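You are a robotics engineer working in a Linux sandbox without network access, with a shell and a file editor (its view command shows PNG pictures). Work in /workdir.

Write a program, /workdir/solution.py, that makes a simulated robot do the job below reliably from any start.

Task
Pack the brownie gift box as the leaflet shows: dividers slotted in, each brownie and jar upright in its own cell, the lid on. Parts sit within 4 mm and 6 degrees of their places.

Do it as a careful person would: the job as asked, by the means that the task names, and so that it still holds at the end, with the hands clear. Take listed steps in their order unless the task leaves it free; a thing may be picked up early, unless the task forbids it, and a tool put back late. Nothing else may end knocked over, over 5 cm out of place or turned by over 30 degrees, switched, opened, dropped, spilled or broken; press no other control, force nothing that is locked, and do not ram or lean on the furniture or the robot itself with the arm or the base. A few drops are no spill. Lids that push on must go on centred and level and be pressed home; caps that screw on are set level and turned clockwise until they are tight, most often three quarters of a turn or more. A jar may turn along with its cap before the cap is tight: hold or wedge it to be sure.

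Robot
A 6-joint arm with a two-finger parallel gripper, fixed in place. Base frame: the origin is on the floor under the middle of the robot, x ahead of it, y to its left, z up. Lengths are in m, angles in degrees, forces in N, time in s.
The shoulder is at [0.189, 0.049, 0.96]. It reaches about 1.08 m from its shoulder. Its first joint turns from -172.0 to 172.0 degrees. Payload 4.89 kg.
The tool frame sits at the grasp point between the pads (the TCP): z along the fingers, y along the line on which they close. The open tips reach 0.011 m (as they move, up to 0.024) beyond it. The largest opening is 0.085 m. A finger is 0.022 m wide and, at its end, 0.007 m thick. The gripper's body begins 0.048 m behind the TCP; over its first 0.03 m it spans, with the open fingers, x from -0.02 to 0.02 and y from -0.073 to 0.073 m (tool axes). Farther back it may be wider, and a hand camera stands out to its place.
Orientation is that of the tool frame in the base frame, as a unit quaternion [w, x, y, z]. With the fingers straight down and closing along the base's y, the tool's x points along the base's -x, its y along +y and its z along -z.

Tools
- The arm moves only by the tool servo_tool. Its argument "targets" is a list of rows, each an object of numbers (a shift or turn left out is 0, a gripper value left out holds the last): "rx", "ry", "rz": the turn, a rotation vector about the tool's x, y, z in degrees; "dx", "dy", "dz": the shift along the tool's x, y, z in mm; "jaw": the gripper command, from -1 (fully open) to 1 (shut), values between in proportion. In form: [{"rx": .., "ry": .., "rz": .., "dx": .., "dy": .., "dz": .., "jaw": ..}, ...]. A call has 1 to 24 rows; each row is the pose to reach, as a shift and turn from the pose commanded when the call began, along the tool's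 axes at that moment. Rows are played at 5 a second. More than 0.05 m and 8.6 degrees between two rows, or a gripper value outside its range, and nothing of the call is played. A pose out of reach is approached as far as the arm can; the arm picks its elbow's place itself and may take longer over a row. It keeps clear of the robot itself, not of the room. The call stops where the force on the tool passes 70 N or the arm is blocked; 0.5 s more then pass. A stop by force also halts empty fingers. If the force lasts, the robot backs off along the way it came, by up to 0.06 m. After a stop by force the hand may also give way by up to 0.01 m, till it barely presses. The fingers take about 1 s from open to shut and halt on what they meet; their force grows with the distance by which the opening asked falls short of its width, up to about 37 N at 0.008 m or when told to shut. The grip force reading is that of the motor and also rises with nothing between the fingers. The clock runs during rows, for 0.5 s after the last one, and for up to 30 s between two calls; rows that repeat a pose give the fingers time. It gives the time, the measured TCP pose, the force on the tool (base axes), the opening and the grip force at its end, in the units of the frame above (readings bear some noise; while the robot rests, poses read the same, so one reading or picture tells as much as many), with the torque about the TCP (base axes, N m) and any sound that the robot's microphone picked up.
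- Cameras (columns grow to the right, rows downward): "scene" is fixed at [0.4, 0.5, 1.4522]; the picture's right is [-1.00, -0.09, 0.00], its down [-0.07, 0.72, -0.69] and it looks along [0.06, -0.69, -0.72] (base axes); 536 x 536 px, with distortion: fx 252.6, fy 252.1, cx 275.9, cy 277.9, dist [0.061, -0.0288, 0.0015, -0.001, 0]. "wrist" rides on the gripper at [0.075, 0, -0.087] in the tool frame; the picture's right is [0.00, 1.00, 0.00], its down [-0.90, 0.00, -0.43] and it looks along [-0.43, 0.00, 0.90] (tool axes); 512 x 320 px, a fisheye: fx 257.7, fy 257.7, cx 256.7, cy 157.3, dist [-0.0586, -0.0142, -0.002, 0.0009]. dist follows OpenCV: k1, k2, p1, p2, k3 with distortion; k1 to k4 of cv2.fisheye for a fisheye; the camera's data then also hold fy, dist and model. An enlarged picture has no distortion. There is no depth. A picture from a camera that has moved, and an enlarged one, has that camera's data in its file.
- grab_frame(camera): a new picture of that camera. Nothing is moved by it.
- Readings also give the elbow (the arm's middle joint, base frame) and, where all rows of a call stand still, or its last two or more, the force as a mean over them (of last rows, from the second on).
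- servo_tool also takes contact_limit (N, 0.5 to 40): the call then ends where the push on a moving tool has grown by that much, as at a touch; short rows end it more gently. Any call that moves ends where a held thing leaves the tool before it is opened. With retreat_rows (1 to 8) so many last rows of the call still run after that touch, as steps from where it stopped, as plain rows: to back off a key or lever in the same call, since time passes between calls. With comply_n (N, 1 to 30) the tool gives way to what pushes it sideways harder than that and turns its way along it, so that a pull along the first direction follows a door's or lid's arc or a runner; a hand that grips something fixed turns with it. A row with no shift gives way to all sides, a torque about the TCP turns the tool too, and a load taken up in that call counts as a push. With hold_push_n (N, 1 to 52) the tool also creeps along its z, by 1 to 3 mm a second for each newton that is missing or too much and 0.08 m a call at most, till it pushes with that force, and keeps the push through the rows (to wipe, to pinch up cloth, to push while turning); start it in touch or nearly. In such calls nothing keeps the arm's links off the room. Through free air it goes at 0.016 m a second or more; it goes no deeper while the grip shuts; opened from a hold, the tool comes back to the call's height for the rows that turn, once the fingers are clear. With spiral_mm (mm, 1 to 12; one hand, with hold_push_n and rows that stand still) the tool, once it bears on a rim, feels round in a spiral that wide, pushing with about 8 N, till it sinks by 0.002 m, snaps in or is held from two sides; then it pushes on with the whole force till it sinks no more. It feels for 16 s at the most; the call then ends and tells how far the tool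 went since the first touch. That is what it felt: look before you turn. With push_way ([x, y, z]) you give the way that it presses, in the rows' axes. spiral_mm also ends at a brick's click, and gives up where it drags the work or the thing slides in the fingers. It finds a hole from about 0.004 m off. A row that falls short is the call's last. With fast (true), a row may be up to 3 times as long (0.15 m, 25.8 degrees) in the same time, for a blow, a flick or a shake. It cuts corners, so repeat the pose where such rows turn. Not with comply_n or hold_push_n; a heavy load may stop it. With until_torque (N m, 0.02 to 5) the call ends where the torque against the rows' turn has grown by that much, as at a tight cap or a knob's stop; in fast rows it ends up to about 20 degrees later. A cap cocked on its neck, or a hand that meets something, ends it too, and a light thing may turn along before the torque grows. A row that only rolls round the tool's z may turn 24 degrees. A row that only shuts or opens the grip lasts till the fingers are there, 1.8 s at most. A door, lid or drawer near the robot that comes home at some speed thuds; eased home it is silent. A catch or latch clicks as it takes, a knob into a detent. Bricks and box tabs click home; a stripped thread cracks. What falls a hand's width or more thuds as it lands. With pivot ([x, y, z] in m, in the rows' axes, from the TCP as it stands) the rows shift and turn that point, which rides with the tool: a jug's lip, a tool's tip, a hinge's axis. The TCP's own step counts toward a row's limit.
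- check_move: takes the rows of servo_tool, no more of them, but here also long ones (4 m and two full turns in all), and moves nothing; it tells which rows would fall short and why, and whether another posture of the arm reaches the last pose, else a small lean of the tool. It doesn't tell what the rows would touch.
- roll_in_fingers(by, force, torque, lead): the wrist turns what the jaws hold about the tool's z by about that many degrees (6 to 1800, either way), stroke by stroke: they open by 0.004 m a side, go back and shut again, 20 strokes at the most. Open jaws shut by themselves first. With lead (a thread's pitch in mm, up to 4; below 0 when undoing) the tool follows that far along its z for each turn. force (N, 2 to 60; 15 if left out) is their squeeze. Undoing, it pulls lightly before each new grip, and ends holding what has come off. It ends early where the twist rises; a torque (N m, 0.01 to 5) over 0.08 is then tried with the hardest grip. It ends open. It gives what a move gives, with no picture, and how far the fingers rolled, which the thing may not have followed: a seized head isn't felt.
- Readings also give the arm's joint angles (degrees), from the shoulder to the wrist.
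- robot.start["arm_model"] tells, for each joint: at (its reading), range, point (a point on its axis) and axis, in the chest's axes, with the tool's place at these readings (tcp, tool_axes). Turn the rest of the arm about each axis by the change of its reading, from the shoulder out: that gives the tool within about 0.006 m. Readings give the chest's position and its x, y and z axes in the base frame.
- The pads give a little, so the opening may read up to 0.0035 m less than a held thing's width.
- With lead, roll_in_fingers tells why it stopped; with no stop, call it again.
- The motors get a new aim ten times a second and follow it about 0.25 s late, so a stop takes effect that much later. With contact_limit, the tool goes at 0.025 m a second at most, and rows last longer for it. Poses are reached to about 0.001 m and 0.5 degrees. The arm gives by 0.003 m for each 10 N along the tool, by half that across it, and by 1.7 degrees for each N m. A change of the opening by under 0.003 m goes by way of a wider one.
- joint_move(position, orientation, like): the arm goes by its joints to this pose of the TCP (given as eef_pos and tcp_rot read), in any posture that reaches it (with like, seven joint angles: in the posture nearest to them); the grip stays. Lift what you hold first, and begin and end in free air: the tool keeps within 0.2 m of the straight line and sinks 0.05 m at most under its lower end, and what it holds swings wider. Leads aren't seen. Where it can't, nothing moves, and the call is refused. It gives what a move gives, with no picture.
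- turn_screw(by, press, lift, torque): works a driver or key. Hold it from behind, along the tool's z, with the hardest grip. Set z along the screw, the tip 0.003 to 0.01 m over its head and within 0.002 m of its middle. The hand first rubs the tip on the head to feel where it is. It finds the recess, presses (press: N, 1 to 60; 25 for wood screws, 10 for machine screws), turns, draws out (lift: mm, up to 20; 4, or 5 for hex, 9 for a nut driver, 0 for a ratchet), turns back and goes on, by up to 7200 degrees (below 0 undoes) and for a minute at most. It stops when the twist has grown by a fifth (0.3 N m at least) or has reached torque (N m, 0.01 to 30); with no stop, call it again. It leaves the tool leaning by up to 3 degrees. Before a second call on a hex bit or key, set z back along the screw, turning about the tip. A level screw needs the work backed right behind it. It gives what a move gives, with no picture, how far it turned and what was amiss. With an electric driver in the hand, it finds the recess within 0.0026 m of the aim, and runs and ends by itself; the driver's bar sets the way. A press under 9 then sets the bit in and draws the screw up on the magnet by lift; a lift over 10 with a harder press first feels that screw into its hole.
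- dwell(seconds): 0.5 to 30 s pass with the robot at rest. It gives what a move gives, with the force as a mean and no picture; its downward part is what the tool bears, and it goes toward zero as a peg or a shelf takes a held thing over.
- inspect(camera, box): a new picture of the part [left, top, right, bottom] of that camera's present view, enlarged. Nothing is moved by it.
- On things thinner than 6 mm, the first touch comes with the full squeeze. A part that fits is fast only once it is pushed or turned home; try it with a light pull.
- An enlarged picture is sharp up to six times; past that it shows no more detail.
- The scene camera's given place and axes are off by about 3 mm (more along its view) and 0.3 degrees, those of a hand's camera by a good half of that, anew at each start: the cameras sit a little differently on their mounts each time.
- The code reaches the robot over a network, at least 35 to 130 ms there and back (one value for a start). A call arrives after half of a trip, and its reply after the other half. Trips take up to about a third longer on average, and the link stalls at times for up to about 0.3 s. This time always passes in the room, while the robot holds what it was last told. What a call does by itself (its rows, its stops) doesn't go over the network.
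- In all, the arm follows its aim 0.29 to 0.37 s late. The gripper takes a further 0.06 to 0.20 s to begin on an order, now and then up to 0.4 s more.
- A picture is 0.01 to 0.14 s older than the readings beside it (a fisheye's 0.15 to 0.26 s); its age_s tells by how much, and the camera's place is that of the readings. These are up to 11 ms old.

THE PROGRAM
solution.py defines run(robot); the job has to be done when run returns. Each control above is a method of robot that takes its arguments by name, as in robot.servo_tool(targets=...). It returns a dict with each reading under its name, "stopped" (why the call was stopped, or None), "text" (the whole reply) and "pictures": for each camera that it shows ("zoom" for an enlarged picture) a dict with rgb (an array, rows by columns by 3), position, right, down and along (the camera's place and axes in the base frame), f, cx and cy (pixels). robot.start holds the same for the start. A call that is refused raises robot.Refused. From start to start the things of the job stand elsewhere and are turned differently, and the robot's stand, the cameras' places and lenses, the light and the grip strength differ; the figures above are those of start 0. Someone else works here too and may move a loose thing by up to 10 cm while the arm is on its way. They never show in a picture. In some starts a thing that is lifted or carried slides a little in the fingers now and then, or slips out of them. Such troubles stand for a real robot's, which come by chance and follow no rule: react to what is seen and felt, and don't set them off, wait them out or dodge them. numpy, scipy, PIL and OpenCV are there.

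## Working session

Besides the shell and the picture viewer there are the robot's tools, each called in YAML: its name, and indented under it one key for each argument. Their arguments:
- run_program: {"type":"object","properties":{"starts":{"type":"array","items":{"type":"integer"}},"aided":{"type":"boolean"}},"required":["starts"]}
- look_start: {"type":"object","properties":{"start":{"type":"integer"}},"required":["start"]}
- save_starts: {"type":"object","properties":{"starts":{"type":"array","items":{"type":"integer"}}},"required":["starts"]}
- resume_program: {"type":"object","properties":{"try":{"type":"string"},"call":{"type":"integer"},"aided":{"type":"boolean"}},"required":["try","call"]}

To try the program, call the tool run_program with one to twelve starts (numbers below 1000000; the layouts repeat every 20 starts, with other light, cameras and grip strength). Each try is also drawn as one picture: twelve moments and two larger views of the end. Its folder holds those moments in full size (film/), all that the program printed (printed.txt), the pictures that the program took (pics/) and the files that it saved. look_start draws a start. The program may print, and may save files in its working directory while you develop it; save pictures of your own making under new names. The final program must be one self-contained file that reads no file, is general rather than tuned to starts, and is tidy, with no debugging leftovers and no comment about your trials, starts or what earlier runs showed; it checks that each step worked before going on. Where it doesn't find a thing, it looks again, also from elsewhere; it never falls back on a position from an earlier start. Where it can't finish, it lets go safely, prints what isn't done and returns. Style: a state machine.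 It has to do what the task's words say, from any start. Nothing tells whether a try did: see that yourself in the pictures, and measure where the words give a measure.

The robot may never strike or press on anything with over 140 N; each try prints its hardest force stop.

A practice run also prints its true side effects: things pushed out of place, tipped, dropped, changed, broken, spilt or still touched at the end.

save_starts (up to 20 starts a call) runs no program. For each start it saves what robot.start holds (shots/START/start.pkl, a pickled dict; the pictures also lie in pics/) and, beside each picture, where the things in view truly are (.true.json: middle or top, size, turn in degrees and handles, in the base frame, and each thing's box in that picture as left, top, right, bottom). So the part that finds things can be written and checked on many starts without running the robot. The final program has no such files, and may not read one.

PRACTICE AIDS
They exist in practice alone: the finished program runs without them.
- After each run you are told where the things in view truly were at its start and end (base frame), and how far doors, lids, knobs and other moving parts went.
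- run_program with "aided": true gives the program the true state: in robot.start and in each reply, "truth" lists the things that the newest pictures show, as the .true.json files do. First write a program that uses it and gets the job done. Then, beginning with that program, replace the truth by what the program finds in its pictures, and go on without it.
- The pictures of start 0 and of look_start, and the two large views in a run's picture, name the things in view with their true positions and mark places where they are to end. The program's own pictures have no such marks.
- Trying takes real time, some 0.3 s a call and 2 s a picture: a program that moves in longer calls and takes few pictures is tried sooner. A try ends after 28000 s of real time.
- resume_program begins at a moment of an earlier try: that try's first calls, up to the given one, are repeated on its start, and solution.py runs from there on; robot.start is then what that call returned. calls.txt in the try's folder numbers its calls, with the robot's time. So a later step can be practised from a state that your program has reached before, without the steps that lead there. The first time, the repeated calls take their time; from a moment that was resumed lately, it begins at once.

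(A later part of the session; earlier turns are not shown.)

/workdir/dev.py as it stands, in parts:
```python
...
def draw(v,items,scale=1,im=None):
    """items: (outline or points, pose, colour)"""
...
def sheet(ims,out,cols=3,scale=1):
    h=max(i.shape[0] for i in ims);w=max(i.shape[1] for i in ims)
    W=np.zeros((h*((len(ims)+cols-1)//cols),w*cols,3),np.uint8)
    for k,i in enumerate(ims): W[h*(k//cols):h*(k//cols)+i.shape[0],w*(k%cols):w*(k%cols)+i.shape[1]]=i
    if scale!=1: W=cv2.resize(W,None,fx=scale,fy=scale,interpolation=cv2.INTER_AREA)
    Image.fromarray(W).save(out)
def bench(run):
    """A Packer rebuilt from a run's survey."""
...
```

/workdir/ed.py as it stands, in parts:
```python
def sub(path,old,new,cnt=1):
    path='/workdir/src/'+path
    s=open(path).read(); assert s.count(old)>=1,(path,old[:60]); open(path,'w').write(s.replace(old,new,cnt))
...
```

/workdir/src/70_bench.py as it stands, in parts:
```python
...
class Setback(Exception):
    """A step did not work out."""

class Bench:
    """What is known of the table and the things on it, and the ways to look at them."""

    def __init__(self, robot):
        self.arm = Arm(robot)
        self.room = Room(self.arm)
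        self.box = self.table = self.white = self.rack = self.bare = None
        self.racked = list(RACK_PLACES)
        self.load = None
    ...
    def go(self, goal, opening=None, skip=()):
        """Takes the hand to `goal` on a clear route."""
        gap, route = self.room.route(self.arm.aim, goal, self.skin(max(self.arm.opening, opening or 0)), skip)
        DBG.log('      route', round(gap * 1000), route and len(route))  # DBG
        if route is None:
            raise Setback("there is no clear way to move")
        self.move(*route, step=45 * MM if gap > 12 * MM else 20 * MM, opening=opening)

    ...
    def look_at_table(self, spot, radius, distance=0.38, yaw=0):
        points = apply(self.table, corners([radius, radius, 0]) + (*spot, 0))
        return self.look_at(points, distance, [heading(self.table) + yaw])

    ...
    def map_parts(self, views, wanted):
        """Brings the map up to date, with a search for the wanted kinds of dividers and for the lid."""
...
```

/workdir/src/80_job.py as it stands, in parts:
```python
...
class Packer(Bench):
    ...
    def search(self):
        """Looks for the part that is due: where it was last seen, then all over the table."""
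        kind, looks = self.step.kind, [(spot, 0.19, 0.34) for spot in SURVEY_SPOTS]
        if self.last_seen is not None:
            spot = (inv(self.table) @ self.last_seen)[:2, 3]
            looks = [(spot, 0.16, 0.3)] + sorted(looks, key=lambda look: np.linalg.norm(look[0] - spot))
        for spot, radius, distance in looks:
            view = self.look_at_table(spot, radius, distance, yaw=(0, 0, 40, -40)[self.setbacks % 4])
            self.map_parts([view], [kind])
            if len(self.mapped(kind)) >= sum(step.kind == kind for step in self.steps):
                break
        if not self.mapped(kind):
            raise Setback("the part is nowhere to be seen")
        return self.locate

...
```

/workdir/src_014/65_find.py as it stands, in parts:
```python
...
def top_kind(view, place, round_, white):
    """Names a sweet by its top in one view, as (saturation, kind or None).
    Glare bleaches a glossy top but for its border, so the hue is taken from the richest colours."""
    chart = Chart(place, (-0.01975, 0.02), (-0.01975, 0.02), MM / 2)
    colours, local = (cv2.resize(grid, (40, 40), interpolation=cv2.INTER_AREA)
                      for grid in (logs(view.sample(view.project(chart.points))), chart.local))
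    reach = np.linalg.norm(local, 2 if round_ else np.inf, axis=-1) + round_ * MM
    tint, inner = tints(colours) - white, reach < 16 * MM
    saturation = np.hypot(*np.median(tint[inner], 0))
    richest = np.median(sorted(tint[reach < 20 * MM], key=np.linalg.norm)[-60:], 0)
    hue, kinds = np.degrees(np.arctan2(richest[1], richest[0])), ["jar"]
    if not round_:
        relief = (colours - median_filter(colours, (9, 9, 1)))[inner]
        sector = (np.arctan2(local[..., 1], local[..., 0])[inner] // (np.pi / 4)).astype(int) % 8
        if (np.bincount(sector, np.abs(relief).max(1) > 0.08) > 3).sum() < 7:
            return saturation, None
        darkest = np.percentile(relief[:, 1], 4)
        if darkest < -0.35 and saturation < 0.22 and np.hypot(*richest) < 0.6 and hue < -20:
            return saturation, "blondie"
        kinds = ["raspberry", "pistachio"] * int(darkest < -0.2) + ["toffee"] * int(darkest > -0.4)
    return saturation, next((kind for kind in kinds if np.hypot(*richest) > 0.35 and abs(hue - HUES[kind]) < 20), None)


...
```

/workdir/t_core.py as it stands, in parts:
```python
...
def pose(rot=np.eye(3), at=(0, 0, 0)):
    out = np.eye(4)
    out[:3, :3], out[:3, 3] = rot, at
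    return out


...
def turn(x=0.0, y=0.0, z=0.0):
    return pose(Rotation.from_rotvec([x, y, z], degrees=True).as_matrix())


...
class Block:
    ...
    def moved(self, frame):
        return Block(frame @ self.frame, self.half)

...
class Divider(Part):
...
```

```bash
cd /workdir && cat t_c3.py && cat t_c6.py && cat dev.py && cat rep.sh ends.py ed.py && ls runs | tail -30
```

```text
import sys,pickle,collections,types; from dev import *; from t_core import *
D=pickle.load(open('v/looks.pkl','rb')); R=collections.Counter()
class V:
    def __init__(s,im): s.im=im
    def project(s,p): return (p[...,[1,0]]*2000+51.5)
    def sample(s,u): return cv2.remap(s.im,u.astype(np.float32),None,cv2.INTER_LINEAR)
for d in D:
    for r in ((0,1) if d[1]=='empty' else (d[1]=='jar',)):
        R[(d[1],d[2],top_kind(V(d[3]),np.eye(4),bool(r),d[4])[1])]+=1
for k in sorted(R,key=str): print(k,R[k])
import sys,pickle,collections; from dev import *; from t_core import *
D=pickle.load(open('v/looks.pkl','rb'))
def feats(im,white):
    chart = Chart(np.eye(4), (-0.01975, 0.02), (-0.01975, 0.02), MM / 2)
    colours, local = (cv2.resize(grid, (40, 40), interpolation=cv2.INTER_AREA) for grid in (logs(cv2.remap(im,(chart.points[...,[1,0]]*2000+51.5).astype(np.float32),None,cv2.INTER_LINEAR)), chart.local))
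    reach = np.linalg.norm(local, np.inf, axis=-1)
    tint, inner = tints(colours) - white, reach < 16 * MM
    med=np.median(tint[inner], 0); saturation = np.hypot(*med)
    richest = np.median(sorted(tint[reach < 20 * MM], key=np.linalg.norm)[-60:], 0)
    hue = np.degrees(np.arctan2(richest[1], richest[0]))
    relief = (colours - median_filter(colours, (9, 9, 1)))[inner]
    sector = (np.arctan2(local[..., 1], local[..., 0])[inner] // (np.pi / 4)).astype(int) % 8
    dark=relief[:,1]<=np.percentile(relief[:,1],5)
    ft=np.median(tint[inner][dark],0)
    return (np.bincount(sector, np.abs(relief).max(1) > 0.08) > 3).sum(),np.percentile(relief[:, 1], 4),saturation,np.degrees(np.arctan2(med[1],med[0])),np.hypot(*richest),hue,np.hypot(*ft),np.degrees(np.arctan2(ft[1],ft[0]))
F=collections.defaultdict(list)
for d in D:
    if d[1]!='jar': F[d[1]].append(feats(d[3],d[4]))
print('sectors darkest sat medhue rich hue flecksat fleckhue')
for k in F: print(k,len(F[k])); print(np.round(np.percentile(F[k],[0,2,50,98,100],axis=0),2))
pickle.dump(dict(F),open('/tmp/F.pkl','wb'))
import numpy as np, cv2, json, pickle, glob
from PIL import Image
def load(path):
    p=json.load(open(path[:-4]+'.json'))
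    for k in ('position','right','down','along'): p[k]=np.array(p[k])
    p['rgb']=np.array(Image.open(path).convert('RGB'))
    return p
def proj(p,X):
    X=np.asarray(X,float)
    R=np.array([p['right'],p['down'],p['along']])
    c=(X-p['position'])@R.T
    m=p.get('model')
    f=p['f'];fy=p.get('fy',f)
    if m=='fisheye':
        r=np.hypot(c[...,0],c[...,1])+1e-12;th=np.arctan2(r,c[...,2]);k=p['dist']
        td=th*(1+k[0]*th**2+k[1]*th**4+k[2]*th**6+k[3]*th**8)
        x,y=c[...,0]/r*td,c[...,1]/r*td
        x=np.where(th<1.15,x,99)
    else:
        z=np.maximum(c[...,2],1e-6)
        x,y=c[...,0]/z,c[...,1]/z
        if m=='radial':
            k1,k2,p1,p2,k3=p['dist'];r2=x*x+y*y;g=1+k1*r2+k2*r2**2+k3*r2**3
            x,y=np.where(r2<2.5,x*g+2*p1*x*y+p2*(r2+2*x*x),99),y*g+p1*(r2+2*y*y)+2*p2*x*y
    return np.stack([f*x+p['cx'],fy*y+p['cy']],-1)
def ortho(p,z,x0,x1,y0,y1,res):
    xs=np.arange(x1,x0,-res);ys=np.arange(y1,y0,-res)
    X,Y=np.meshgrid(xs,ys,indexing='ij')
    uv=proj(p,np.stack([X,Y,np.full_like(X,z)],-1)).astype(np.float32)
    return cv2.remap(p['rgb'],uv[...,0],uv[...,1],cv2.INTER_LINEAR)
def scatter(groups,out,xr,yr,size=800):
    from PIL import ImageDraw
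    im=Image.new('RGB',(size,size),'white'); d=ImageDraw.Draw(im)
    cols=['red','green','blue','orange','magenta','black','cyan','brown','gray','purple','olive','teal','gold']
    f=lambda x,y:((x-xr[0])/(xr[1]-xr[0])*size,size-(y-yr[0])/(yr[1]-yr[0])*size)
    for t in np.arange(-3,3,.2):
        d.line([f(t,yr[0]),f(t,yr[1])],fill='#ddd'); d.line([f(xr[0],t),f(xr[1],t)],fill='#ddd')
        d.text((f(t,0)[0],size-12),f'{t:.1f}',fill='black'); d.text((0,f(0,t)[1]),f'{t:.1f}',fill='black')
    for k,(n,L) in enumerate(groups.items()):
        for x,y in L: u,v=f(x,y); d.ellipse([u-2,v-2,u+2,v+2],fill=cols[k%13])
        d.text((40,10+12*k),n,fill=cols[k%13])
    im.save(out)
def views(run,tags=None):
    """Views of a run with their tags."""
    import t_core as C
    metas=[]
    with open(f'{run}/views.pkl','rb') as f:
        while True:
            try: metas.append(pickle.load(f))
            except EOFError: break
    if tags: metas=[m for m in metas if m['tag'] in tags or m['n'] in tags]
    ims={}
    for p in sorted(glob.glob(f'{run}/pics/*.png')):
        a=np.array(Image.open(p).convert('RGB')); ims[int(a.astype(int).sum())]=(a,p)
    out=[]
    for m in metas:
        if m['key'] not in ims: continue
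        v=C.View(dict(m['pic'],rgb=ims[m['key']][0]),m['correction'],m['opening']); v.tag=m['tag']; v.n=m['n']; v.path=ims[m['key']][1]; v.meta=m
        out.append(v)
    return out
def draw(v,items,scale=1,im=None):
    """items: (outline or points, pose, colour)"""
    import t_core as C
    if im is None: im=cv2.resize(v.rgb,None,fx=scale,fy=scale,interpolation=cv2.INTER_CUBIC)
    for o,P,c in items:
        pts=C.apply(P,o.points if hasattr(o,'points') else o)
        if hasattr(o,'points'):
            ray=C.unit(v.eye-pts); n=C.unit(np.cross(ray,o.along@P[:3,:3].T)); n*=np.sign((n*(o.out@P[:3,:3].T)).sum(1))[:,None]
            pts=(pts+n*o.radius[:,None])[o.turned_to(C.apply(C.inv(P),v.eye))]
        if not len(pts): continue
        for u in (v.project(pts)+.5)*scale-.5:
            if np.abs(u).max()<5000: cv2.circle(im,(int(u[0]*16),int(u[1]*16)),14,c,-1,cv2.LINE_AA,4)
    return im
def sheet(ims,out,cols=3,scale=1):
    h=max(i.shape[0] for i in ims);w=max(i.shape[1] for i in ims)
    W=np.zeros((h*((len(ims)+cols-1)//cols),w*cols,3),np.uint8)
    for k,i in enumerate(ims): W[h*(k//cols):h*(k//cols)+i.shape[0],w*(k%cols):w*(k%cols)+i.shape[1]]=i
    if scale!=1: W=cv2.resize(W,None,fx=scale,fy=scale,interpolation=cv2.INTER_AREA)
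    Image.fromarray(W).save(out)
def bench(run):
    """A Packer rebuilt from a run's survey."""
    import t_core as C, re, types
    s=int(re.search(r'start(\d+)',run).group(1))
    import os
    st=pickle.load(open(f'/workdir/shots/{s if os.path.exists(f"/workdir/shots/{s}") else s%20}/start.pkl','rb'))
    b=C.Packer(types.SimpleNamespace(start=st,Refused=KeyError))
    box,corr=pickle.load(open(run+'/box.pkl','rb')); b.set_box(box); b.arm.correction=corr
    b.all=views(run); first=[v for v in b.all if v.tag=='find_box'][-1]
    b.white=C.find_white(first,b.table); b.sv=[v for v in b.all if v.tag=='survey']
    b.map_fixtures(b.sv+[first],0)
    return b
#!/bin/bash
# rep.sh run-prefix : setbacks, nudges, tamps
for r in runs/$1*; do echo "== $r: centre $(grep -c '^centre' $r/log.txt) square $(grep -c '^square' $r/log.txt) noreach $(grep -c NOREACH $r/log.txt) tamp $(grep -c '^tamp' $r/log.txt) level $(grep -c '^level' $r/log.txt) minroute $(grep route $r/log.txt | awk '{print $2}' | sort -n | head -3 | tr '\n' ' ')"; grep SETBACK $r/log.txt | cut -c9-130; done
import sys,glob,cv2,numpy as np; from dev import sheet; from PIL import Image
ims=[]
for r in sorted(glob.glob(f'runs/{sys.argv[1]}*')):
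    f=np.array(Image.open(sorted(glob.glob(r+'/film/*.png'))[-1]).convert('RGB')); p=np.array(Image.open(sorted(glob.glob(r+'/pics/*.png'))[-1]).convert('RGB'))
    f=cv2.resize(f[130:430,20:400],(380,300)); p=cv2.resize(p,(300,300),interpolation=cv2.INTER_AREA)
    im=np.hstack([f,p]).copy(); cv2.putText(im,r.split('start')[1],(5,22),0,.8,(255,0,0),2); ims.append(im)
sheet(ims,'v/a.png',2 if len(ims)<9 else 3,1 if len(ims)<9 else .75)
def sub(path,old,new,cnt=1):
    path='/workdir/src/'+path
    s=open(path).read(); assert s.count(old)>=1,(path,old[:60]); open(path,'w').write(s.replace(old,new,cnt))
def between(path,a,b,new):
    path='/workdir/src/'+path
    s=open(path).read(); i=s.index(a); j=s.index(b,i) if b else len(s); open(path,'w').write(s[:i]+new+s[j:])
013_start58
014_start60
014_start61
014_start63
014_start66
014_start68
014_start69
014_start70
014_start71
014_start72
014_start74
014_start75
014_start76
015_start63
016_start63
017_start63
018_start3
018_start63
019_start75
020_start75
021_start103
021_start77
021_start78
021_start79
021_start82
021_start83
021_start84
021_start85
021_start87
021_start93
```

```bash
cd /workdir && python3 t_c3.py > /tmp/before.txt; python3 - <<'E'
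from ed import *
sub('65_find.py','if darkest < -0.35 and saturation < 0.22 and np.hypot(*richest) < 0.6 and hue < -20:','if darkest < -0.38 and saturation < 0.33 and -78 < hue < -25:')
E
./build.sh; python3 t_c3.py > /tmp/after.txt; diff /tmp/before.txt /tmp/after.txt; echo; cat /tmp/after.txt
```

```text
2,3c2
< ('blondie', 'sv', 'blondie') 38
< ('blondie', 'sv', None) 5
---
> ('blondie', 'sv', 'blondie') 43

('blondie', 'box', 'blondie') 41
('blondie', 'sv', 'blondie') 43
('empty', 'box', 'jar') 6
('empty', 'box', 'toffee') 1
('empty', 'box', None) 335
('empty', 'rack', 'jar') 252
('empty', 'rack', 'toffee') 4
('empty', 'rack', None) 342
('jar', 'box', 'jar') 51
('jar', 'sv', 'jar') 77
('pistachio', 'box', 'pistachio') 47
('pistachio', 'sv', 'pistachio') 87
('pistachio', 'sv', None) 2
('raspberry', 'box', 'raspberry') 41
('raspberry', 'box', None) 1
('raspberry', 'sv', 'raspberry') 90
('toffee', 'box', 'toffee') 109
('toffee', 'sv', 'toffee') 152
('toffee', 'sv', None) 3
```

```bash
cd /workdir && python3 - <<'E'
from ed import *
sub('80_job.py','''            view = self.look_at_table(spot, radius, distance, yaw=(0, 0, 40, -40)[self.setbacks % 4])
            self.map_parts([view], [kind])
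''','''            try:
                view = self.look_at_table(spot, radius, distance, yaw=(0, 0, 40, -40)[self.setbacks % 4])
            except NoWay:
                continue
            self.map_parts([view], [kind])
''')
sub('70_bench.py','''class Bench:''','''class NoWay(Setback):
    """The hand has no clear way to a pose and has not moved."""


class Bench:''')
sub('70_bench.py','raise Setback("there is no clear way to move")','raise NoWay("there is no clear way to move")')
E
./build.sh; python3 -c "import t_core"
```

```text
(no output)
```

run_program:
  starts: [123,97,102,105,107,80]

```text
start 123: the program ran to its end; ended at 689 s after 721 calls; force stops 0; side effects: none; picture: runs/022_start123/film.png
truly, at the start (base frame, m): long gold divider middle [0.525, -0.156, 0.762], turned -59.0 degrees; long gold divider middle [0.494, -0.175, 0.762], turned -59.0 degrees; short gold divider middle [0.463, -0.193, 0.762], turned -59.0 degrees; short gold divider middle [0.432, -0.212, 0.762], turned -59.0 degrees; short gold divider middle [0.401, -0.23, 0.762], turned -59.0 degrees; toffee sauce jar middle [0.104, -0.397, 0.757], turned -53.0 degrees; toffee sauce jar middle [0.076, -0.568, 0.763], turned -157.0 degrees; toffee brownie middle [0.022, -0.661, 0.761], turned 13.0 degrees; toffee brownie middle [0.059, -0.749, 0.759], turned 26.0 degrees; toffee brownie middle [-0.096, -0.575, 0.755], turned -96.0 degrees; toffee brownie middle [0.163, -0.546, 0.761], turned 86.0 degrees; pistachio brownie middle [0.029, -0.481, 0.758], turned 108.0 degrees; pistachio brownie middle [0.201, -0.896, 0.755], turned -152.0 degrees; raspberry brownie middle [-0.052, -0.519, 0.755], turned 149.0 degrees; raspberry brownie middle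 [0.321, -0.613, 0.755], turned 144.0 degrees; blondie middle [0.236, -0.709, 0.761], turned -80.0 degrees
truly, at the end (base frame, m): long gold divider middle [0.279, -0.406, 0.765], turned -135.0 degrees; long gold divider middle [0.315, -0.441, 0.765], turned -135.0 degrees; short gold divider middle [0.262, -0.46, 0.765], turned -45.0 degrees; short gold divider middle [0.332, -0.389, 0.765], turned -45.0 degrees; toffee sauce jar middle [0.279, -0.441, 0.765], turned -53.0 degrees; toffee sauce jar middle [0.314, -0.406, 0.765], turned -154.0 degrees; toffee brownie middle [0.35, -0.441, 0.763], turned 43.0 degrees; toffee brownie middle [0.35, -0.372, 0.763], turned 44.0 degrees; toffee brownie middle [0.244, -0.475, 0.763], turned -45.0 degrees; toffee brownie middle [0.245, -0.406, 0.763], turned 45.0 degrees; pistachio brownie middle [0.316, -0.477, 0.763], turned 44.0 degrees; pistachio brownie middle [0.279, -0.369, 0.763], turned 136.0 degrees; raspberry brownie middle [0.209, -0.442, 0.763], turned 133.0 degrees; raspberry brownie middle [0.385, -0.407, 0.763], turned 135.0 degrees; blondie middle [0.316, -0.336, 0.763], turned -48.0 degrees; blondie middle [0.279, -0.513, 0.763], turned -137.0 degrees
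The box is packed and its lid is on.

start 97: the program ran to its end; ended at 135 s after 110 calls; force stops 0; side effects: none; picture: runs/022_start97/film.png
truly, at the start (base frame, m): long gold divider middle [0.536, 0.297, 0.762], turned 20.0 degrees; long gold divider middle [0.548, 0.263, 0.762], turned 20.0 degrees; short gold divider middle [0.56, 0.229, 0.762], turned 20.0 degrees; short gold divider middle [0.572, 0.195, 0.762], turned 20.0 degrees; short gold divider middle [0.584, 0.161, 0.762], turned 20.0 degrees; toffee sauce jar middle [0.758, -0.026, 0.757], turned 91.0 degrees; toffee sauce jar middle [0.597, -0.281, 0.763], turned -179.0 degrees; toffee brownie middle [0.686, -0.468, 0.755], turned 31.0 degrees; toffee brownie middle [0.445, -0.142, 0.755], turned 124.0 degrees; toffee brownie middle [0.556, -0.469, 0.755], turned -22.0 degrees; toffee brownie middle [0.683, -0.304, 0.761], turned -103.0 degrees; pistachio brownie middle [0.69, -0.365, 0.761], turned -90.0 degrees; pistachio brownie middle [0.456, -0.24, 0.757], turned 149.0 degrees; raspberry brownie middle [0.476, -0.393, 0.759], turned 14.0 degrees; raspberry brownie middle [0.77, -0.214, 0.761], turned -39.0 degrees; blondie middle [0.771, -0.11, 0.755], turned -28.0 degrees
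truly, at the end (base frame, m): long gold divider middle [0.536, 0.297, 0.762], turned 20.0 degrees; long gold divider middle [0.548, 0.263, 0.762], turned 20.0 degrees; short gold divider middle [0.56, 0.229, 0.762], turned 20.0 degrees; short gold divider middle [0.572, 0.195, 0.762], turned 20.0 degrees; short gold divider middle [0.584, 0.161, 0.762], turned 20.0 degrees; toffee sauce jar middle [0.758, -0.026, 0.757], turned 91.0 degrees; toffee sauce jar middle [0.597, -0.281, 0.763], turned -179.0 degrees; toffee brownie middle [0.686, -0.468, 0.755], turned 31.0 degrees; toffee brownie middle [0.445, -0.142, 0.755], turned 124.0 degrees; toffee brownie middle [0.556, -0.469, 0.755], turned -22.0 degrees; toffee brownie middle [0.683, -0.304, 0.761], turned -103.0 degrees; pistachio brownie middle [0.69, -0.365, 0.761], turned -90.0 degrees; pistachio brownie middle [0.456, -0.24, 0.757], turned 149.0 degrees; raspberry brownie middle [0.476, -0.393, 0.759], turned 14.0 degrees; raspberry brownie middle [0.77, -0.214, 0.761], turned -39.0 degrees; blondie middle [0.771, -0.11, 0.755], turned -28.0 degrees
Not done: long divider, long divider, short divider, short divider, short divider, jar, jar, toffee brownie, toffee brownie, toffee brownie, toffee brownie, pistachio brownie, pistachio brownie, raspberry brownie, raspberry brownie, blondie, blondie, lid

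start 102: the program ran to its end; ended at 662 s after 560 calls; force stops 0; side effects: none; picture: runs/022_start102/film.png
truly, at the start (base frame, m): long gold divider middle [0.591, 0.229, 0.762], turned -18.0 degrees; long gold divider middle [0.58, 0.194, 0.762], turned -18.0 degrees; short gold divider middle [0.569, 0.16, 0.762], turned -18.0 degrees; short gold divider middle [0.558, 0.126, 0.762], turned -18.0 degrees; short gold divider middle [0.547, 0.091, 0.762], turned -18.0 degrees; toffee sauce jar middle [0.761, -0.092, 0.757], turned 4.0 degrees; toffee sauce jar middle [0.547, -0.521, 0.757], turned 62.0 degrees; toffee brownie middle [0.443, -0.272, 0.755], turned -99.0 degrees; toffee brownie middle [0.457, 0.004, 0.755], turned 164.0 degrees; toffee brownie middle [0.791, -0.299, 0.76], turned 95.0 degrees; toffee brownie middle [0.452, -0.502, 0.755], turned 49.0 degrees; pistachio brownie middle [0.448, -0.15, 0.755], turned -164.0 degrees; pistachio brownie middle [0.48, -0.357, 0.76], turned -144.0 degrees; raspberry brownie middle [0.9, -0.474, 0.755], turned -172.0 degrees; raspberry brownie middle [0.669, -0.432, 0.761], turned 69.0 degrees; blondie middle [0.549, -0.283, 0.761], turned -102.0 degrees
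truly, at the end (base frame, m): long gold divider middle [0.586, -0.09, 0.765], turned -90.0 degrees; long gold divider middle [0.636, -0.09, 0.765], turned -90.0 degrees; short gold divider middle [0.611, -0.09, 0.765], turned 0.0 degrees; short gold divider middle [0.611, -0.14, 0.765], turned 0.0 degrees; short gold divider middle [0.611, -0.04, 0.765], turned 0.0 degrees; toffee sauce jar middle [0.61, -0.063, 0.765], turned 5.0 degrees; toffee sauce jar middle [0.611, -0.116, 0.765], turned 60.0 degrees; toffee brownie middle [0.561, -0.115, 0.763], turned -92.0 degrees; toffee brownie middle [0.612, -0.015, 0.763], turned 89.0 degrees; toffee brownie middle [0.662, -0.066, 0.763], turned -179.0 degrees; toffee brownie middle [0.611, -0.166, 0.763], turned 90.0 degrees; pistachio brownie middle [0.661, -0.116, 0.763], turned -94.0 degrees; pistachio brownie middle [0.562, -0.065, 0.763], turned 179.0 degrees; raspberry brownie middle [0.56, -0.164, 0.763], turned 86.0 degrees; raspberry brownie middle [0.661, -0.016, 0.763], turned 89.0 degrees; blondie middle [0.661, -0.167, 0.763], turned -92.0 degrees
The box is packed and its lid is on.

start 105: the program ran to its end; ended at 595 s after 505 calls; force stops 0; side effects: none; picture: runs/022_start105/film.png
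truly, at the start (base frame, m): long gold divider middle [0.491, 0.219, 0.762], turned 4.0 degrees; long gold divider middle [0.493, 0.183, 0.762], turned 4.0 degrees; short gold divider middle [0.496, 0.147, 0.762], turned 4.0 degrees; short gold divider middle [0.499, 0.111, 0.762], turned 4.0 degrees; short gold divider middle [0.502, 0.076, 0.762], turned 4.0 degrees; toffee sauce jar middle [0.534, -0.497, 0.763], turned -89.0 degrees; toffee sauce jar middle [0.517, -0.378, 0.763], turned 58.0 degrees; toffee brownie middle [0.398, -0.382, 0.755], turned -39.0 degrees; toffee brownie middle [0.401, -0.276, 0.755], turned -98.0 degrees; toffee brownie middle [0.395, -0.205, 0.755], turned -66.0 degrees; toffee brownie middle [0.592, -0.576, 0.755], turned 97.0 degrees; pistachio brownie middle [0.509, -0.569, 0.755], turned 18.0 degrees; pistachio brownie middle [0.383, -0.472, 0.755], turned -24.0 degrees; raspberry brownie middle [0.703, -0.567, 0.755], turned -156.0 degrees; raspberry brownie middle [0.638, -0.479, 0.761], turned 76.0 degrees; blondie middle [0.84, -0.483, 0.755], turned 25.0 degrees
truly, at the end (base frame, m): long gold divider middle [0.535, -0.14, 0.765], turned 90.0 degrees; long gold divider middle [0.585, -0.139, 0.765], turned 90.0 degrees; short gold divider middle [0.56, -0.139, 0.765], turned 0.0 degrees; short gold divider middle [0.561, -0.189, 0.765], turned 0.0 degrees; short gold divider middle [0.56, -0.09, 0.765], turned 0.0 degrees; toffee sauce jar middle [0.56, -0.163, 0.765], turned -83.0 degrees; toffee sauce jar middle [0.559, -0.116, 0.765], turned 57.0 degrees; toffee brownie middle [0.562, -0.214, 0.763], turned -90.0 degrees; toffee brownie middle [0.61, -0.114, 0.763], turned -89.0 degrees; toffee brownie middle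 [0.511, -0.166, 0.763], turned -89.0 degrees; toffee brownie middle [0.558, -0.065, 0.763], turned 89.0 degrees; pistachio brownie middle [0.509, -0.116, 0.763], turned 90.0 degrees; pistachio brownie middle [0.611, -0.164, 0.763], turned -88.0 degrees; raspberry brownie middle [0.511, -0.215, 0.763], turned -178.0 degrees; raspberry brownie middle [0.61, -0.064, 0.763], turned 90.0 degrees; blondie middle [0.509, -0.064, 0.763], turned 0.0 degrees
The box is packed and its lid is on.

start 107: the program ran to its end; ended at 596 s after 524 calls; force stops 0; side effects: none; picture: runs/022_start107/film.png
truly, at the start (base frame, m): long gold divider middle [0.446, 0.215, 0.762], turned -2.0 degrees; long gold divider middle [0.444, 0.179, 0.762], turned -2.0 degrees; short gold divider middle [0.443, 0.143, 0.762], turned -2.0 degrees; short gold divider middle [0.442, 0.107, 0.762], turned -2.0 degrees; short gold divider middle [0.44, 0.071, 0.762], turned -2.0 degrees; toffee sauce jar middle [0.345, -0.179, 0.757], turned -33.0 degrees; toffee sauce jar middle [0.567, -0.243, 0.762], turned -67.0 degrees; toffee brownie middle [0.532, -0.503, 0.755], turned 18.0 degrees; toffee brownie middle [0.349, -0.497, 0.755], turned -169.0 degrees; toffee brownie middle [0.344, -0.256, 0.755], turned 13.0 degrees; toffee brownie middle [0.498, -0.395, 0.761], turned 143.0 degrees; pistachio brownie middle [0.505, -0.258, 0.761], turned 80.0 degrees; pistachio brownie middle [0.654, -0.522, 0.755], turned 70.0 degrees; raspberry brownie middle [0.648, -0.441, 0.761], turned 61.0 degrees; raspberry brownie middle [0.456, -0.471, 0.761], turned 28.0 degrees; blondie middle [0.368, -0.341, 0.759], turned 61.0 degrees
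truly, at the end (base frame, m): long gold divider middle [0.486, -0.09, 0.765], turned -90.0 degrees; long gold divider middle [0.536, -0.09, 0.765], turned -90.0 degrees; short gold divider middle [0.511, -0.09, 0.765], turned 0.0 degrees; short gold divider middle [0.511, -0.14, 0.765], turned 0.0 degrees; short gold divider middle [0.512, -0.04, 0.765], turned 0.0 degrees; toffee sauce jar middle [0.511, -0.066, 0.765], turned -34.0 degrees; toffee sauce jar middle [0.51, -0.116, 0.765], turned -69.0 degrees; toffee brownie middle [0.511, -0.016, 0.763], turned 0.0 degrees; toffee brownie middle [0.511, -0.164, 0.763], turned 179.0 degrees; toffee brownie middle [0.462, -0.116, 0.763], turned 0.0 degrees; toffee brownie middle [0.561, -0.065, 0.763], turned 90.0 degrees; pistachio brownie middle [0.561, -0.115, 0.763], turned -1.0 degrees; pistachio brownie middle [0.461, -0.063, 0.763], turned 2.0 degrees; raspberry brownie middle [0.461, -0.165, 0.763], turned 90.0 degrees; raspberry brownie middle [0.56, -0.015, 0.763], turned -1.0 degrees; blondie middle [0.461, -0.016, 0.763], turned 91.0 degrees
TAMP 0.6; The box is packed and its lid is on.

start 80: the program ran to its end; ended at 638 s after 533 calls; force stops 0; side effects: none; picture: runs/022_start80/film.png
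truly, at the start (base frame, m): long gold divider middle [0.525, 0.299, 0.762], turned 18.0 degrees; long gold divider middle [0.536, 0.265, 0.762], turned 18.0 degrees; short gold divider middle [0.548, 0.231, 0.762], turned 18.0 degrees; short gold divider middle [0.559, 0.197, 0.762], turned 18.0 degrees; short gold divider middle [0.571, 0.162, 0.762], turned 18.0 degrees; toffee sauce jar middle [0.389, -0.162, 0.757], turned -148.0 degrees; toffee sauce jar middle [0.425, -0.285, 0.761], turned -151.0 degrees; toffee brownie middle [0.655, -0.217, 0.761], turned -133.0 degrees; toffee brownie middle [0.807, -0.428, 0.755], turned 157.0 degrees; toffee brownie middle [0.382, -0.364, 0.755], turned 13.0 degrees; toffee brownie middle [0.589, -0.415, 0.761], turned 42.0 degrees; pistachio brownie middle [0.466, -0.19, 0.76], turned -30.0 degrees; pistachio brownie middle [0.681, -0.089, 0.757], turned -4.0 degrees; raspberry brownie middle [0.629, -0.314, 0.761], turned -23.0 degrees; raspberry brownie middle [0.708, 0.093, 0.755], turned -98.0 degrees; blondie middle [0.73, -0.267, 0.761], turned -101.0 degrees
truly, at the end (base frame, m): long gold divider middle [0.535, -0.04, 0.765], turned 90.0 degrees; long gold divider middle [0.585, -0.04, 0.765], turned 90.0 degrees; short gold divider middle [0.56, -0.04, 0.765], turned 0.0 degrees; short gold divider middle [0.561, -0.09, 0.765], turned 0.0 degrees; short gold divider middle [0.56, 0.01, 0.765], turned 0.0 degrees; toffee sauce jar middle [0.562, -0.066, 0.765], turned -147.0 degrees; toffee sauce jar middle [0.56, -0.015, 0.765], turned -148.0 degrees; toffee brownie middle [0.51, -0.065, 0.763], turned -90.0 degrees; toffee brownie middle [0.562, -0.114, 0.763], turned 90.0 degrees; toffee brownie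 middle [0.61, -0.015, 0.763], turned 0.0 degrees; toffee brownie middle [0.56, 0.035, 0.763], turned 0.0 degrees; pistachio brownie middle [0.611, -0.064, 0.763], turned -90.0 degrees; pistachio brownie middle [0.511, -0.017, 0.763], turned 0.0 degrees; raspberry brownie middle [0.512, -0.115, 0.763], turned 1.0 degrees; raspberry brownie middle [0.61, 0.036, 0.763], turned -90.0 degrees; blondie middle [0.612, -0.113, 0.763], turned -90.0 degrees
The box is packed and its lid is on.
```

```bash
cd /workdir && ./rep.sh 022; cut -c1-220 runs/022_start97/log.txt | head -90
```

```text
== runs/022_start102: centre 2 square 1 noreach 0 tamp 0 level 0 minroute 20 20 20 
== runs/022_start105: centre 0 square 0 noreach 0 tamp 0 level 0 minroute 20 20 20 
== runs/022_start107: centre 0 square 0 noreach 2 tamp 1 level 0 minroute 20 20 20 
== runs/022_start123: centre 0 square 0 noreach 185 tamp 0 level 0 minroute 15 20 20 
351.5 grasp toffee a move was cut short stopped in row 2: the force on [-165. -382.   52.]
== runs/022_start80: centre 1 square 0 noreach 0 tamp 0 level 0 minroute 20 20 20 
479.9 grasp raspberry a move was cut short stopped in row 1: the force on [149. 132.  50.]
== runs/022_start97: centre 0 square 0 noreach 0 tamp 0 level 0 minroute 20 20 20 
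69.6 locate long the part is not where it was None [-94. 333. 116.]
77.3 locate long the part is not where it was None [-96. 335. 116.]
85.6 locate long the part is not where it was None [-94. 332. 116.]
95.7 locate long the part is not where it was None [-96. 337. 117.]
104.0 locate long the part is not where it was None [-97. 334. 116.]
111.9 locate long the part is not where it was None [-97. 335. 117.]
120.5 locate long the part is not where it was None [-94. 332. 116.]
131.3 locate long the part is not where it was None [-96. 337. 118.]
find_box long #0
      route 20 1
    t5.2 n6 [ 571.1  -74.  1094.2] err[-0.5  0.   0.3] F[0.08, -0.23, -0.14] T[0.01, 0.0, 0.0] w85.4 g0.1    
    view 1 find_box
      box 0.96 [609.9 -42.4 782.3] [-0.   0.   0.1]
    view 2 find_box
measure_box long #4
      route 20 1
    t8.5 n9 [654.3 -42.8 900.2] err[ 0.7 -0.4 -1.1] F[0.41, 0.11, -0.28] T[0.0, 0.04, -0.02] w85.4 g0.0    
    view 3 measure_box
      route 20 1
    t12.9 n17 [609.9 -34.8 904.6] err[0.  0.6 0.1] F[0.14, 0.23, -0.15] T[-0.03, 0.01, -0.03] w85.4 g0.1    
    view 4 measure_box
      route 20 1
    t18.7 n24 [609.5 -49.1 905. ] err[-0.4 -0.3  0.4] F[0.3, -1.1, 0.1] T[-0.01, 0.02, 0.03] w85.4 g0.1    
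    t20.3 n4 [609.3 -49.3 905. ] err[-0.6  0.1  0.4] F[-0.1, 0.0, 0.3] T[0.01, -0.02, -0.01] w85.4 g0.1    
    view 5 measure_box
      route 20 1
    t24.6 n17 [591.6 -42.5 903.5] err[ 0.3 -0.1  0.2] F[-0.12, -0.01, -0.03] T[0.0, -0.02, 0.0] w85.4 g0.2    
    view 6 measure_box
      CAL 0.92 0.98 [609.8 -41.2 786. ] [-0.   0.   0.3] [-0.5  1.1 -3.1] [-0.   0.3 -0.2]
survey long #17
      route 20 1
    t28.6 n8 [ 503.3  -40.  1018.8] err[-0.2  1.8  0.4] F[-0.33, 0.05, 0.11] T[0.0, 0.0, 0.0] w85.4 g0.0    
    view 7 survey
      route 20 1
    t31.9 n11 [ 505.2 -312.8 1018.8] err[ 0.2 -1.1  0.4] F[0.02, -0.6, 0.2] T[0.03, -0.01, -0.01] w85.4 g0.0    
    view 8 survey
      route 20 1
    t35.0 n10 [ 736.7 -309.8 1018.7] err[1.7 0.6 0.3] F[0.38, -0.19, 0.03] T[-0.01, 0.0, -0.02] w85.4 g0.1    
    view 9 survey
      route 20 1
    t38.1 n10 [ 732.8  -42.2 1016.9] err[-0.7 -1.8 -1.4] F[0.03, 0.08, 0.17] T[0.0, -0.02, 0.01] w85.4 g0.0    
    view 10 survey
      route 20 1
    t41.4 n11 [ 802.3  259.9 1017.8] err[ 0.5 -0.  -0.5] F[0.13, 0.28, 0.01] T[0.02, -0.02, 0.0] w85.4 g0.2    
    view 11 survey
      route 20 1
    t44.5 n10 [ 542.1  238.7 1019. ] err[0.2 0.2 0.7] F[-0.41, -0.31, 0.05] T[0.01, -0.01, 0.0] w85.4 g0.1    
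    view 12 survey
      rack 0.66 [560.2 230.6 780. ] [-0.   0.  18.3]
      lid 0.93 0.71 [821.9 262.6 756.8] [-0.1 -0.2 87.5]
      remeasure lid 0.84 0.0 [-0.1  0.2  0.8] [0.  0.2 0.2] z -0.0004 lean 0.2
      shape 1.01 toffee [ 0.684 -0.305  0.776] 0.71 0.67
      shape 1.01 toffee [ 0.686 -0.469  0.772] 0.92 1.0
      shape 1.01 toffee [ 0.445 -0.143  0.772] 0.57 0.77
      shape 1.01 jar [ 0.757 -0.026  0.773] 0.63 0.54
      shape 0.99 jar [ 0.597 -0.282  0.78 ] 0.68 0.43
      shape 0.99 pistachio [ 0.69  -0.366  0.777] 0.83 0.69
      shape 0.99 toffee [ 0.557 -0.47   0.771] 0.94 1.0
      shape 0.95 raspberry [ 0.769 -0.214  0.776] 0.65 0.76
      shape 0.94 raspberry [ 0.473 -0.393  0.777] 0.82 0.93
      shape 0.93 blondie [ 0.534 -0.205  0.775] 0.49 0.67
      shape 0.9 blondie [ 0.77  -0.111  0.772] 0.71 0.74
      shape 0.81 pistachio [ 0.454 -0.241  0.771] 0.61 0.61
      shape 0.75 jar [ 0.722 -0.029  0.772] 0.13 0.02
      shape 0.67 toffee [ 0.74  -0.101  0.777] 0.23 0.15
      shape 0.59 blondie [ 0.521 -0.206  0.777] 0.38 0.2
      shape 0.57 jar [ 0.495 -0.206  0.785] 0.18 0.13
      shape 0.57 jar [ 0.739 -0.097  0.776] 0.15 0.1
      shape 0.57 blondie [ 0.534 -0.205  0.774] 0.49 0.67
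      shape 0.56 jar [ 0.524 -0.205  0.775] 0.32 0.18
      shape 0.56 toffee [ 0.525 -0.213  0.776] 0.17 0.15
      shape 0.55 toffee [ 0.534 -0.19   0.776] 0.32 0.39
      MAP 17 ['long', 'long', 'shor', 'shor', 'shor', 'lid', 'toff', 'toff', 'toff', 'jar', 'jar', 'pist', 'toff', 'rasp', 'rasp', 'blon', 'pist']
locate long #41
      plan long 4.1 (0.0, 0.0, 0.0, 0.0, 0.0, 0.016, 0.003, 0.018, 0.025)
      route 20 1
    t69.6 n8 [513.5 290.8 856. ] err[-0.4 -0.2 -0.3] F[-0.06, 0.27, 0.02] T[-0.03, -0.01, -0.01] w30.4 g0.1    
    view 13 locate
      remeasure long 0.36 0.57 [-4.6  0.4 -0. ] [-0.   0.   0.2] z 0.005 lean 0.0
SETBACK 69.6 locate long the part is not where it was None [-94. 333. 116.]
recover long #45
    t71.4 n3 [513.5 290.8 856. ] err[-0.2 -0.1 -0.2] F[-0.21, 0.12, 0.01] T[-0.02, 0.01, 0.01] w30.4 g0.0    
search long #46
      route 20 1
    t73.8 n7 [518.  299.6 943.8] err[-0.7  0.8  0.6] F[-0.24, -0.22, 0.28] T[0.03, 0.01, 0.03] w85.4 g0.1    
    view 14 search
      rack 0.88 [557.7 231.8 780. ] [-0.   0.  18.3]
locate long #50
      plan long 4.1 (0.0, 0.0, 0.0, 0.0, 0.0, 0.016, 0.003, 0.018, 0.025)
      route 20 1
    t77.3 n7 [512.1 292.8 856. ] err[ 0.8  0.5 -0.3] F[0.0, 0.18, -0.17] T[-0.01, -0.03, -0.02] w30.0 g0.1    
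    view 15 locate
      remeasure long 0.36 0.52 [-3.5 -0.9  0. ] [-0. -0. -0.] z 0.005 lean 0.0
SETBACK 77.3 locate long the part is not where it was None [-96. 335. 116.]
recover long #54
    t79.3 n3 [512.1 292.8 856.1] err[ 0.6  0.4 -0.1] F[-0.14, 0.2, 0.11] T[0.01, -0.06, -0.02] w30.0 g0.0    
search long #55
      route 20 1
```

```bash
cd /workdir && cat > t_j.py <<'E'
from dev import *; import t_core as C; from t_core import *
b=bench('runs/022_start97')
vs=[v for v in b.all if v.n in (13,14,15)]
ims=[]
for v in vs:
    P=pose(turn(z=20)[:3,:3],(0.536,0.297,0.7795))
    d=Divider('long',P)
    ims.append(draw(v,[(d.outline,P,(255,0,0))],1))
sheet(ims,'v/a.png',3)
print([v.rgb.shape for v in vs])
E
python3 t_j.py
```

```text
[(512, 512, 3), (512, 512, 3), (512, 512, 3)]
```

View /workdir/v/a.png

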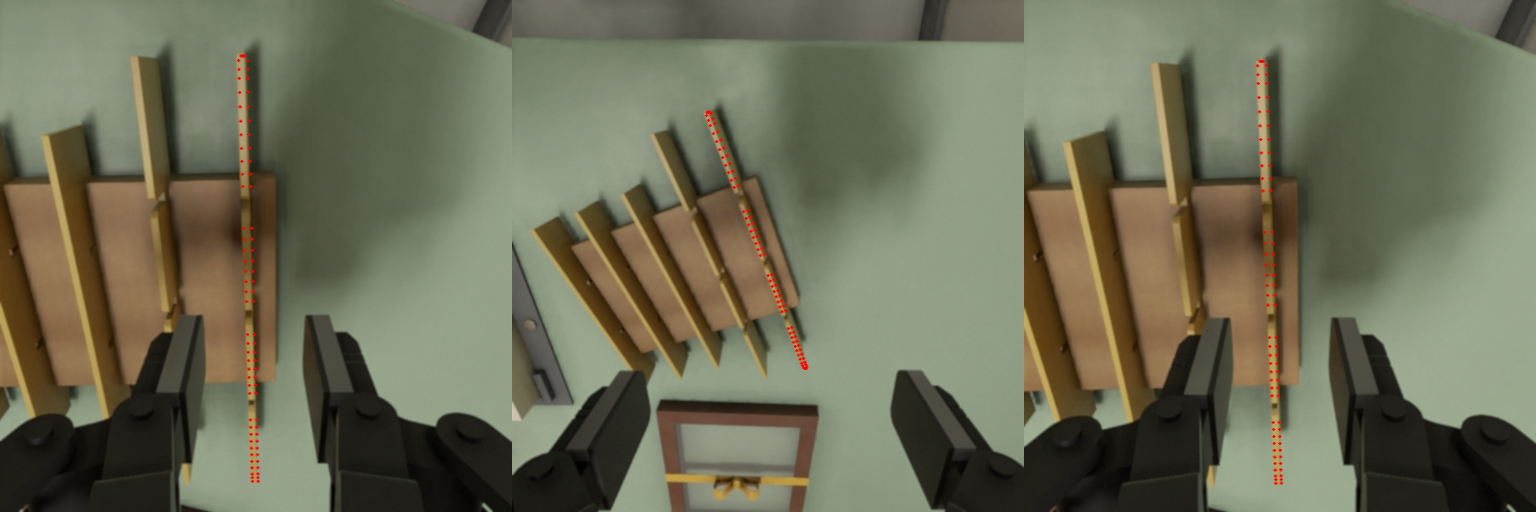

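```bash
cd /workdir && for k in long short lid jar toffee pistachio raspberry blondie; do echo $k $(cat runs/01[2-9]*/log.txt runs/02*/log.txt | grep "remeasure $k" | awk '{print $3}' | sort -n | awk '{a[NR]=$1} END{print NR, a[1],a[2],a[int(NR*.02)+1],a[int(NR*.05)+1],a[int(NR*.1)+1],a[int(NR*.25)],a[int(NR/2)]}'); done; echo held; for r in runs/01[4]* runs/02*; do echo $r $(grep held $r/log.txt | awk '{print $2}' | sort -n | head -4) '|' $(grep -E "remeasure (long|short)" $r/log.txt | awk '{print $3}' | sort -n | head -4) '|' $(grep SEAT $r/log.txt | awk '{print $4}' | sort -n | head -4) '|' $(grep ' confirm 0' $r/log.txt | awk '{print $2}' | sort -n | head -3); done
```

```text
long 77 0.3 0.3 0.3 0.33 0.39 0.91 0.95
short 102 0.48 0.49 0.51 0.69 0.91 0.93 0.95
lid 99 0.61 0.74 0.74 0.8 0.84 0.86 0.9
jar 92 0.0 0.03 0.03 0.77 0.85 0.91 0.96
toffee 266 0.0 0.01 0.34 0.51 0.65 0.84 0.97
pistachio 136 0.18 0.65 0.67 0.72 0.75 0.83 0.9
raspberry 151 0.0 0.04 0.78 0.82 0.86 0.88 0.94
blondie 160 0.01 0.06 0.3 0.63 0.7 0.81 0.95
held
runs/014_start60 0.76 0.82 0.84 0.85 | 0.95 0.96 0.97 0.97 | 0.7 0.8 0.8 0.8 | 0.73 0.74 0.79
runs/014_start61 0.77 0.8 0.81 0.82 | 0.93 0.93 0.94 0.94 | 0.6 0.7 0.9 0.9 | 0.76 0.8 0.82
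runs/014_start63 0.84 0.88 0.9 0.95 | 0.94 0.94 0.95 0.95 | 0.7 0.8 0.9 0.9 |
runs/014_start66 n5 0.79 0.85 0.86 | 0.49 0.96 0.96 0.96 | 0.6 0.8 0.8 0.9 | 0.74 0.78 0.79
runs/014_start68 n13 0.78 0.85 0.87 | 0.48 0.51 0.76 0.89 | 0.7 0.7 0.7 0.7 | 0.77 0.8 0.8
runs/014_start69 n5 0.78 0.8 0.81 | 0.93 0.93 0.94 0.95 | 0.7 0.7 0.8 0.8 | 0.7 0.75 0.75
runs/014_start70 0.77 0.78 0.79 0.81 | 0.91 0.92 0.92 0.92 | 0.7 0.7 0.7 0.8 | 0.79 0.81 0.83
runs/014_start71 0.71 0.75 0.8 0.81 | 0.94 0.94 0.94 0.95 | 0.6 0.7 0.7 0.7 | 0.77 0.78 0.78
runs/014_start72 n24 0.78 0.79 0.87 | 0.96 0.97 0.97 0.98 | 0.7 0.7 0.7 0.8 | 0.73 0.79 0.83
runs/014_start74 0.74 0.79 0.82 0.83 | 0.63 0.69 0.84 0.93 | 0.7 0.8 0.8 0.9 | 0.73 0.77 0.78
runs/014_start75 0.74 0.86 0.88 0.89 | 0.94 0.96 0.96 0.96 | 0.7 0.8 0.8 0.8 | 0.81 0.83 0.84
runs/014_start76 0.77 0.78 0.8 0.82 | 0.48 0.95 0.95 0.96 | 0.6 0.7 0.7 0.8 | 0.79 0.81 0.84
runs/020_start75 | | 0.9 1.0 |
runs/021_start103 n13 n6 0.83 0.84 | 0.57 0.76 0.84 0.93 | 0.7 0.8 0.8 0.8 | 0.74 0.78 0.83
runs/021_start77 | | |
runs/021_start78 0.79 0.88 0.89 0.9 | 0.97 0.97 0.98 0.99 | 0.9 0.9 0.9 0.9 | 0.89 0.9 0.9
runs/021_start79 0.81 0.82 0.85 0.85 | 0.96 0.96 0.97 0.97 | 0.6 0.8 0.8 0.8 | 0.91 0.92 0.94
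runs/021_start82 | | |
runs/021_start83 0.79 0.84 0.86 0.89 | 0.92 0.92 0.96 0.96 | 0.6 0.7 0.8 0.8 | 0.86 0.9 0.99
runs/021_start84 0.81 0.83 0.84 0.84 | 0.69 0.93 0.95 0.95 | 0.7 0.8 0.8 0.8 | 0.84 0.85 0.87
runs/021_start85 | | |
runs/021_start87 | | |
runs/021_start93 n5 0.76 0.84 0.85 | 0.85 0.93 0.95 0.96 | 0.6 0.7 0.8 0.8 | 0.85 0.89 0.92
runs/022_start102 0.79 0.81 0.86 0.86 | 0.95 0.95 0.96 0.96 | 0.7 0.7 0.7 0.7 | 0.68 0.85 0.86
runs/022_start105 0.76 0.78 0.83 0.9 | 0.93 0.93 0.94 0.94 | 0.8 0.8 0.8 0.8 | 0.85 0.85 0.86
runs/022_start107 0.78 0.78 0.8 0.86 | 0.93 0.96 0.96 0.96 | 0.6 0.7 0.8 0.8 | 0.83 0.88 0.9
runs/022_start123 0.74 0.75 0.77 0.78 | 0.93 0.93 0.93 0.93 | 0.7 0.7 0.7 0.8 | 0.64 0.81 0.85
runs/022_start80 0.77 0.77 0.77 0.78 | 0.54 0.78 0.92 0.93 | 0.6 0.6 0.7 0.7 | 0.72 0.8 0.94
runs/022_start97 | 0.3 0.3 0.32 0.33 | |
```

```bash
cd /workdir && grep -B1 -E "remeasure (long|short) 0\.[0-6]" runs/014*/log.txt runs/02*/log.txt | grep -v '^--' | cut -c1-150 | head -50
```

```text
runs/014_start66/log.txt-    view 25 locate
runs/014_start66/log.txt:      remeasure short 0.49 0.0 [ 0.  -1.3  0. ] [-0.   0.  -0.7] z 0.0042 lean 0.0
runs/014_start68/log.txt-    view 13 locate
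runs/014_start68/log.txt:      remeasure long 0.48 0.6 [ 5.2  4.7 -0. ] [-0.  0. -1.] z 0.0039 lean 0.0
runs/014_start68/log.txt-    view 27 locate
runs/014_start68/log.txt:      remeasure short 0.51 0.63 [5.1 2.  0. ] [0.  0.  0.7] z 0.0039 lean 0.0
runs/014_start74/log.txt-    view 13 locate
runs/014_start74/log.txt:      remeasure long 0.63 0.68 [-3.6 -2.   0. ] [-0.   0.   1.2] z 0.0059 lean 0.0
runs/014_start74/log.txt-    view 16 locate
runs/014_start74/log.txt:      remeasure long 0.69 0.72 [-2.6 -2.4  0. ] [-0.   0.   1.1] z 0.0059 lean 0.0
runs/014_start76/log.txt-    view 25 locate
runs/014_start76/log.txt:      remeasure short 0.48 0.2 [-1.3  3.7  0. ] [0.  0.  1.8] z 0.0047 lean 0.0
runs/021_start103/log.txt-    view 24 locate
runs/021_start103/log.txt:      remeasure short 0.57 0.72 [ 4.  -0.8  0. ] [ 0.   0.  -1.2] z 0.0047 lean 0.0
runs/021_start84/log.txt-    view 22 locate
runs/021_start84/log.txt:      remeasure short 0.69 0.93 [0.1 0.6 0.1] [ 0.  -0.   0.1] z 0.0048 lean 0.0
runs/022_start80/log.txt-    view 22 locate
runs/022_start80/log.txt:      remeasure short 0.54 0.41 [-2.6  1.8  0. ] [0.  0.  0.6] z 0.0048 lean 0.0
runs/022_start97/log.txt-    view 13 locate
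runs/022_start97/log.txt:      remeasure long 0.36 0.57 [-4.6  0.4 -0. ] [-0.   0.   0.2] z 0.005 lean 0.0
runs/022_start97/log.txt-    view 15 locate
runs/022_start97/log.txt:      remeasure long 0.36 0.52 [-3.5 -0.9  0. ] [-0. -0. -0.] z 0.005 lean 0.0
runs/022_start97/log.txt-    view 17 locate
runs/022_start97/log.txt:      remeasure long 0.32 0.65 [-4.4  0.3 -0. ] [0.  0.  0.2] z 0.005 lean 0.0
runs/022_start97/log.txt-    view 19 locate
runs/022_start97/log.txt:      remeasure long 0.3 0.68 [-4.9 -3.4  0. ] [-0.  -0.   0.1] z 0.005 lean 0.0
runs/022_start97/log.txt-    view 21 locate
runs/022_start97/log.txt:      remeasure long 0.39 0.61 [-3.5 -1.2 -0. ] [ 0.  -0.   0.2] z 0.005 lean 0.0
runs/022_start97/log.txt-    view 23 locate
runs/022_start97/log.txt:      remeasure long 0.37 0.54 [-3.7 -1.1  0. ] [-0. -0. -0.] z 0.005 lean 0.0
runs/022_start97/log.txt-    view 25 locate
runs/022_start97/log.txt:      remeasure long 0.33 0.51 [-6.2  0.1 -0. ] [-0.   0.   0.3] z 0.005 lean 0.0
runs/022_start97/log.txt-    view 27 locate
runs/022_start97/log.txt:      remeasure long 0.3 0.66 [-4.8 -3.4 -0. ] [-0.  -0.   0.1] z 0.005 lean 0.0
```

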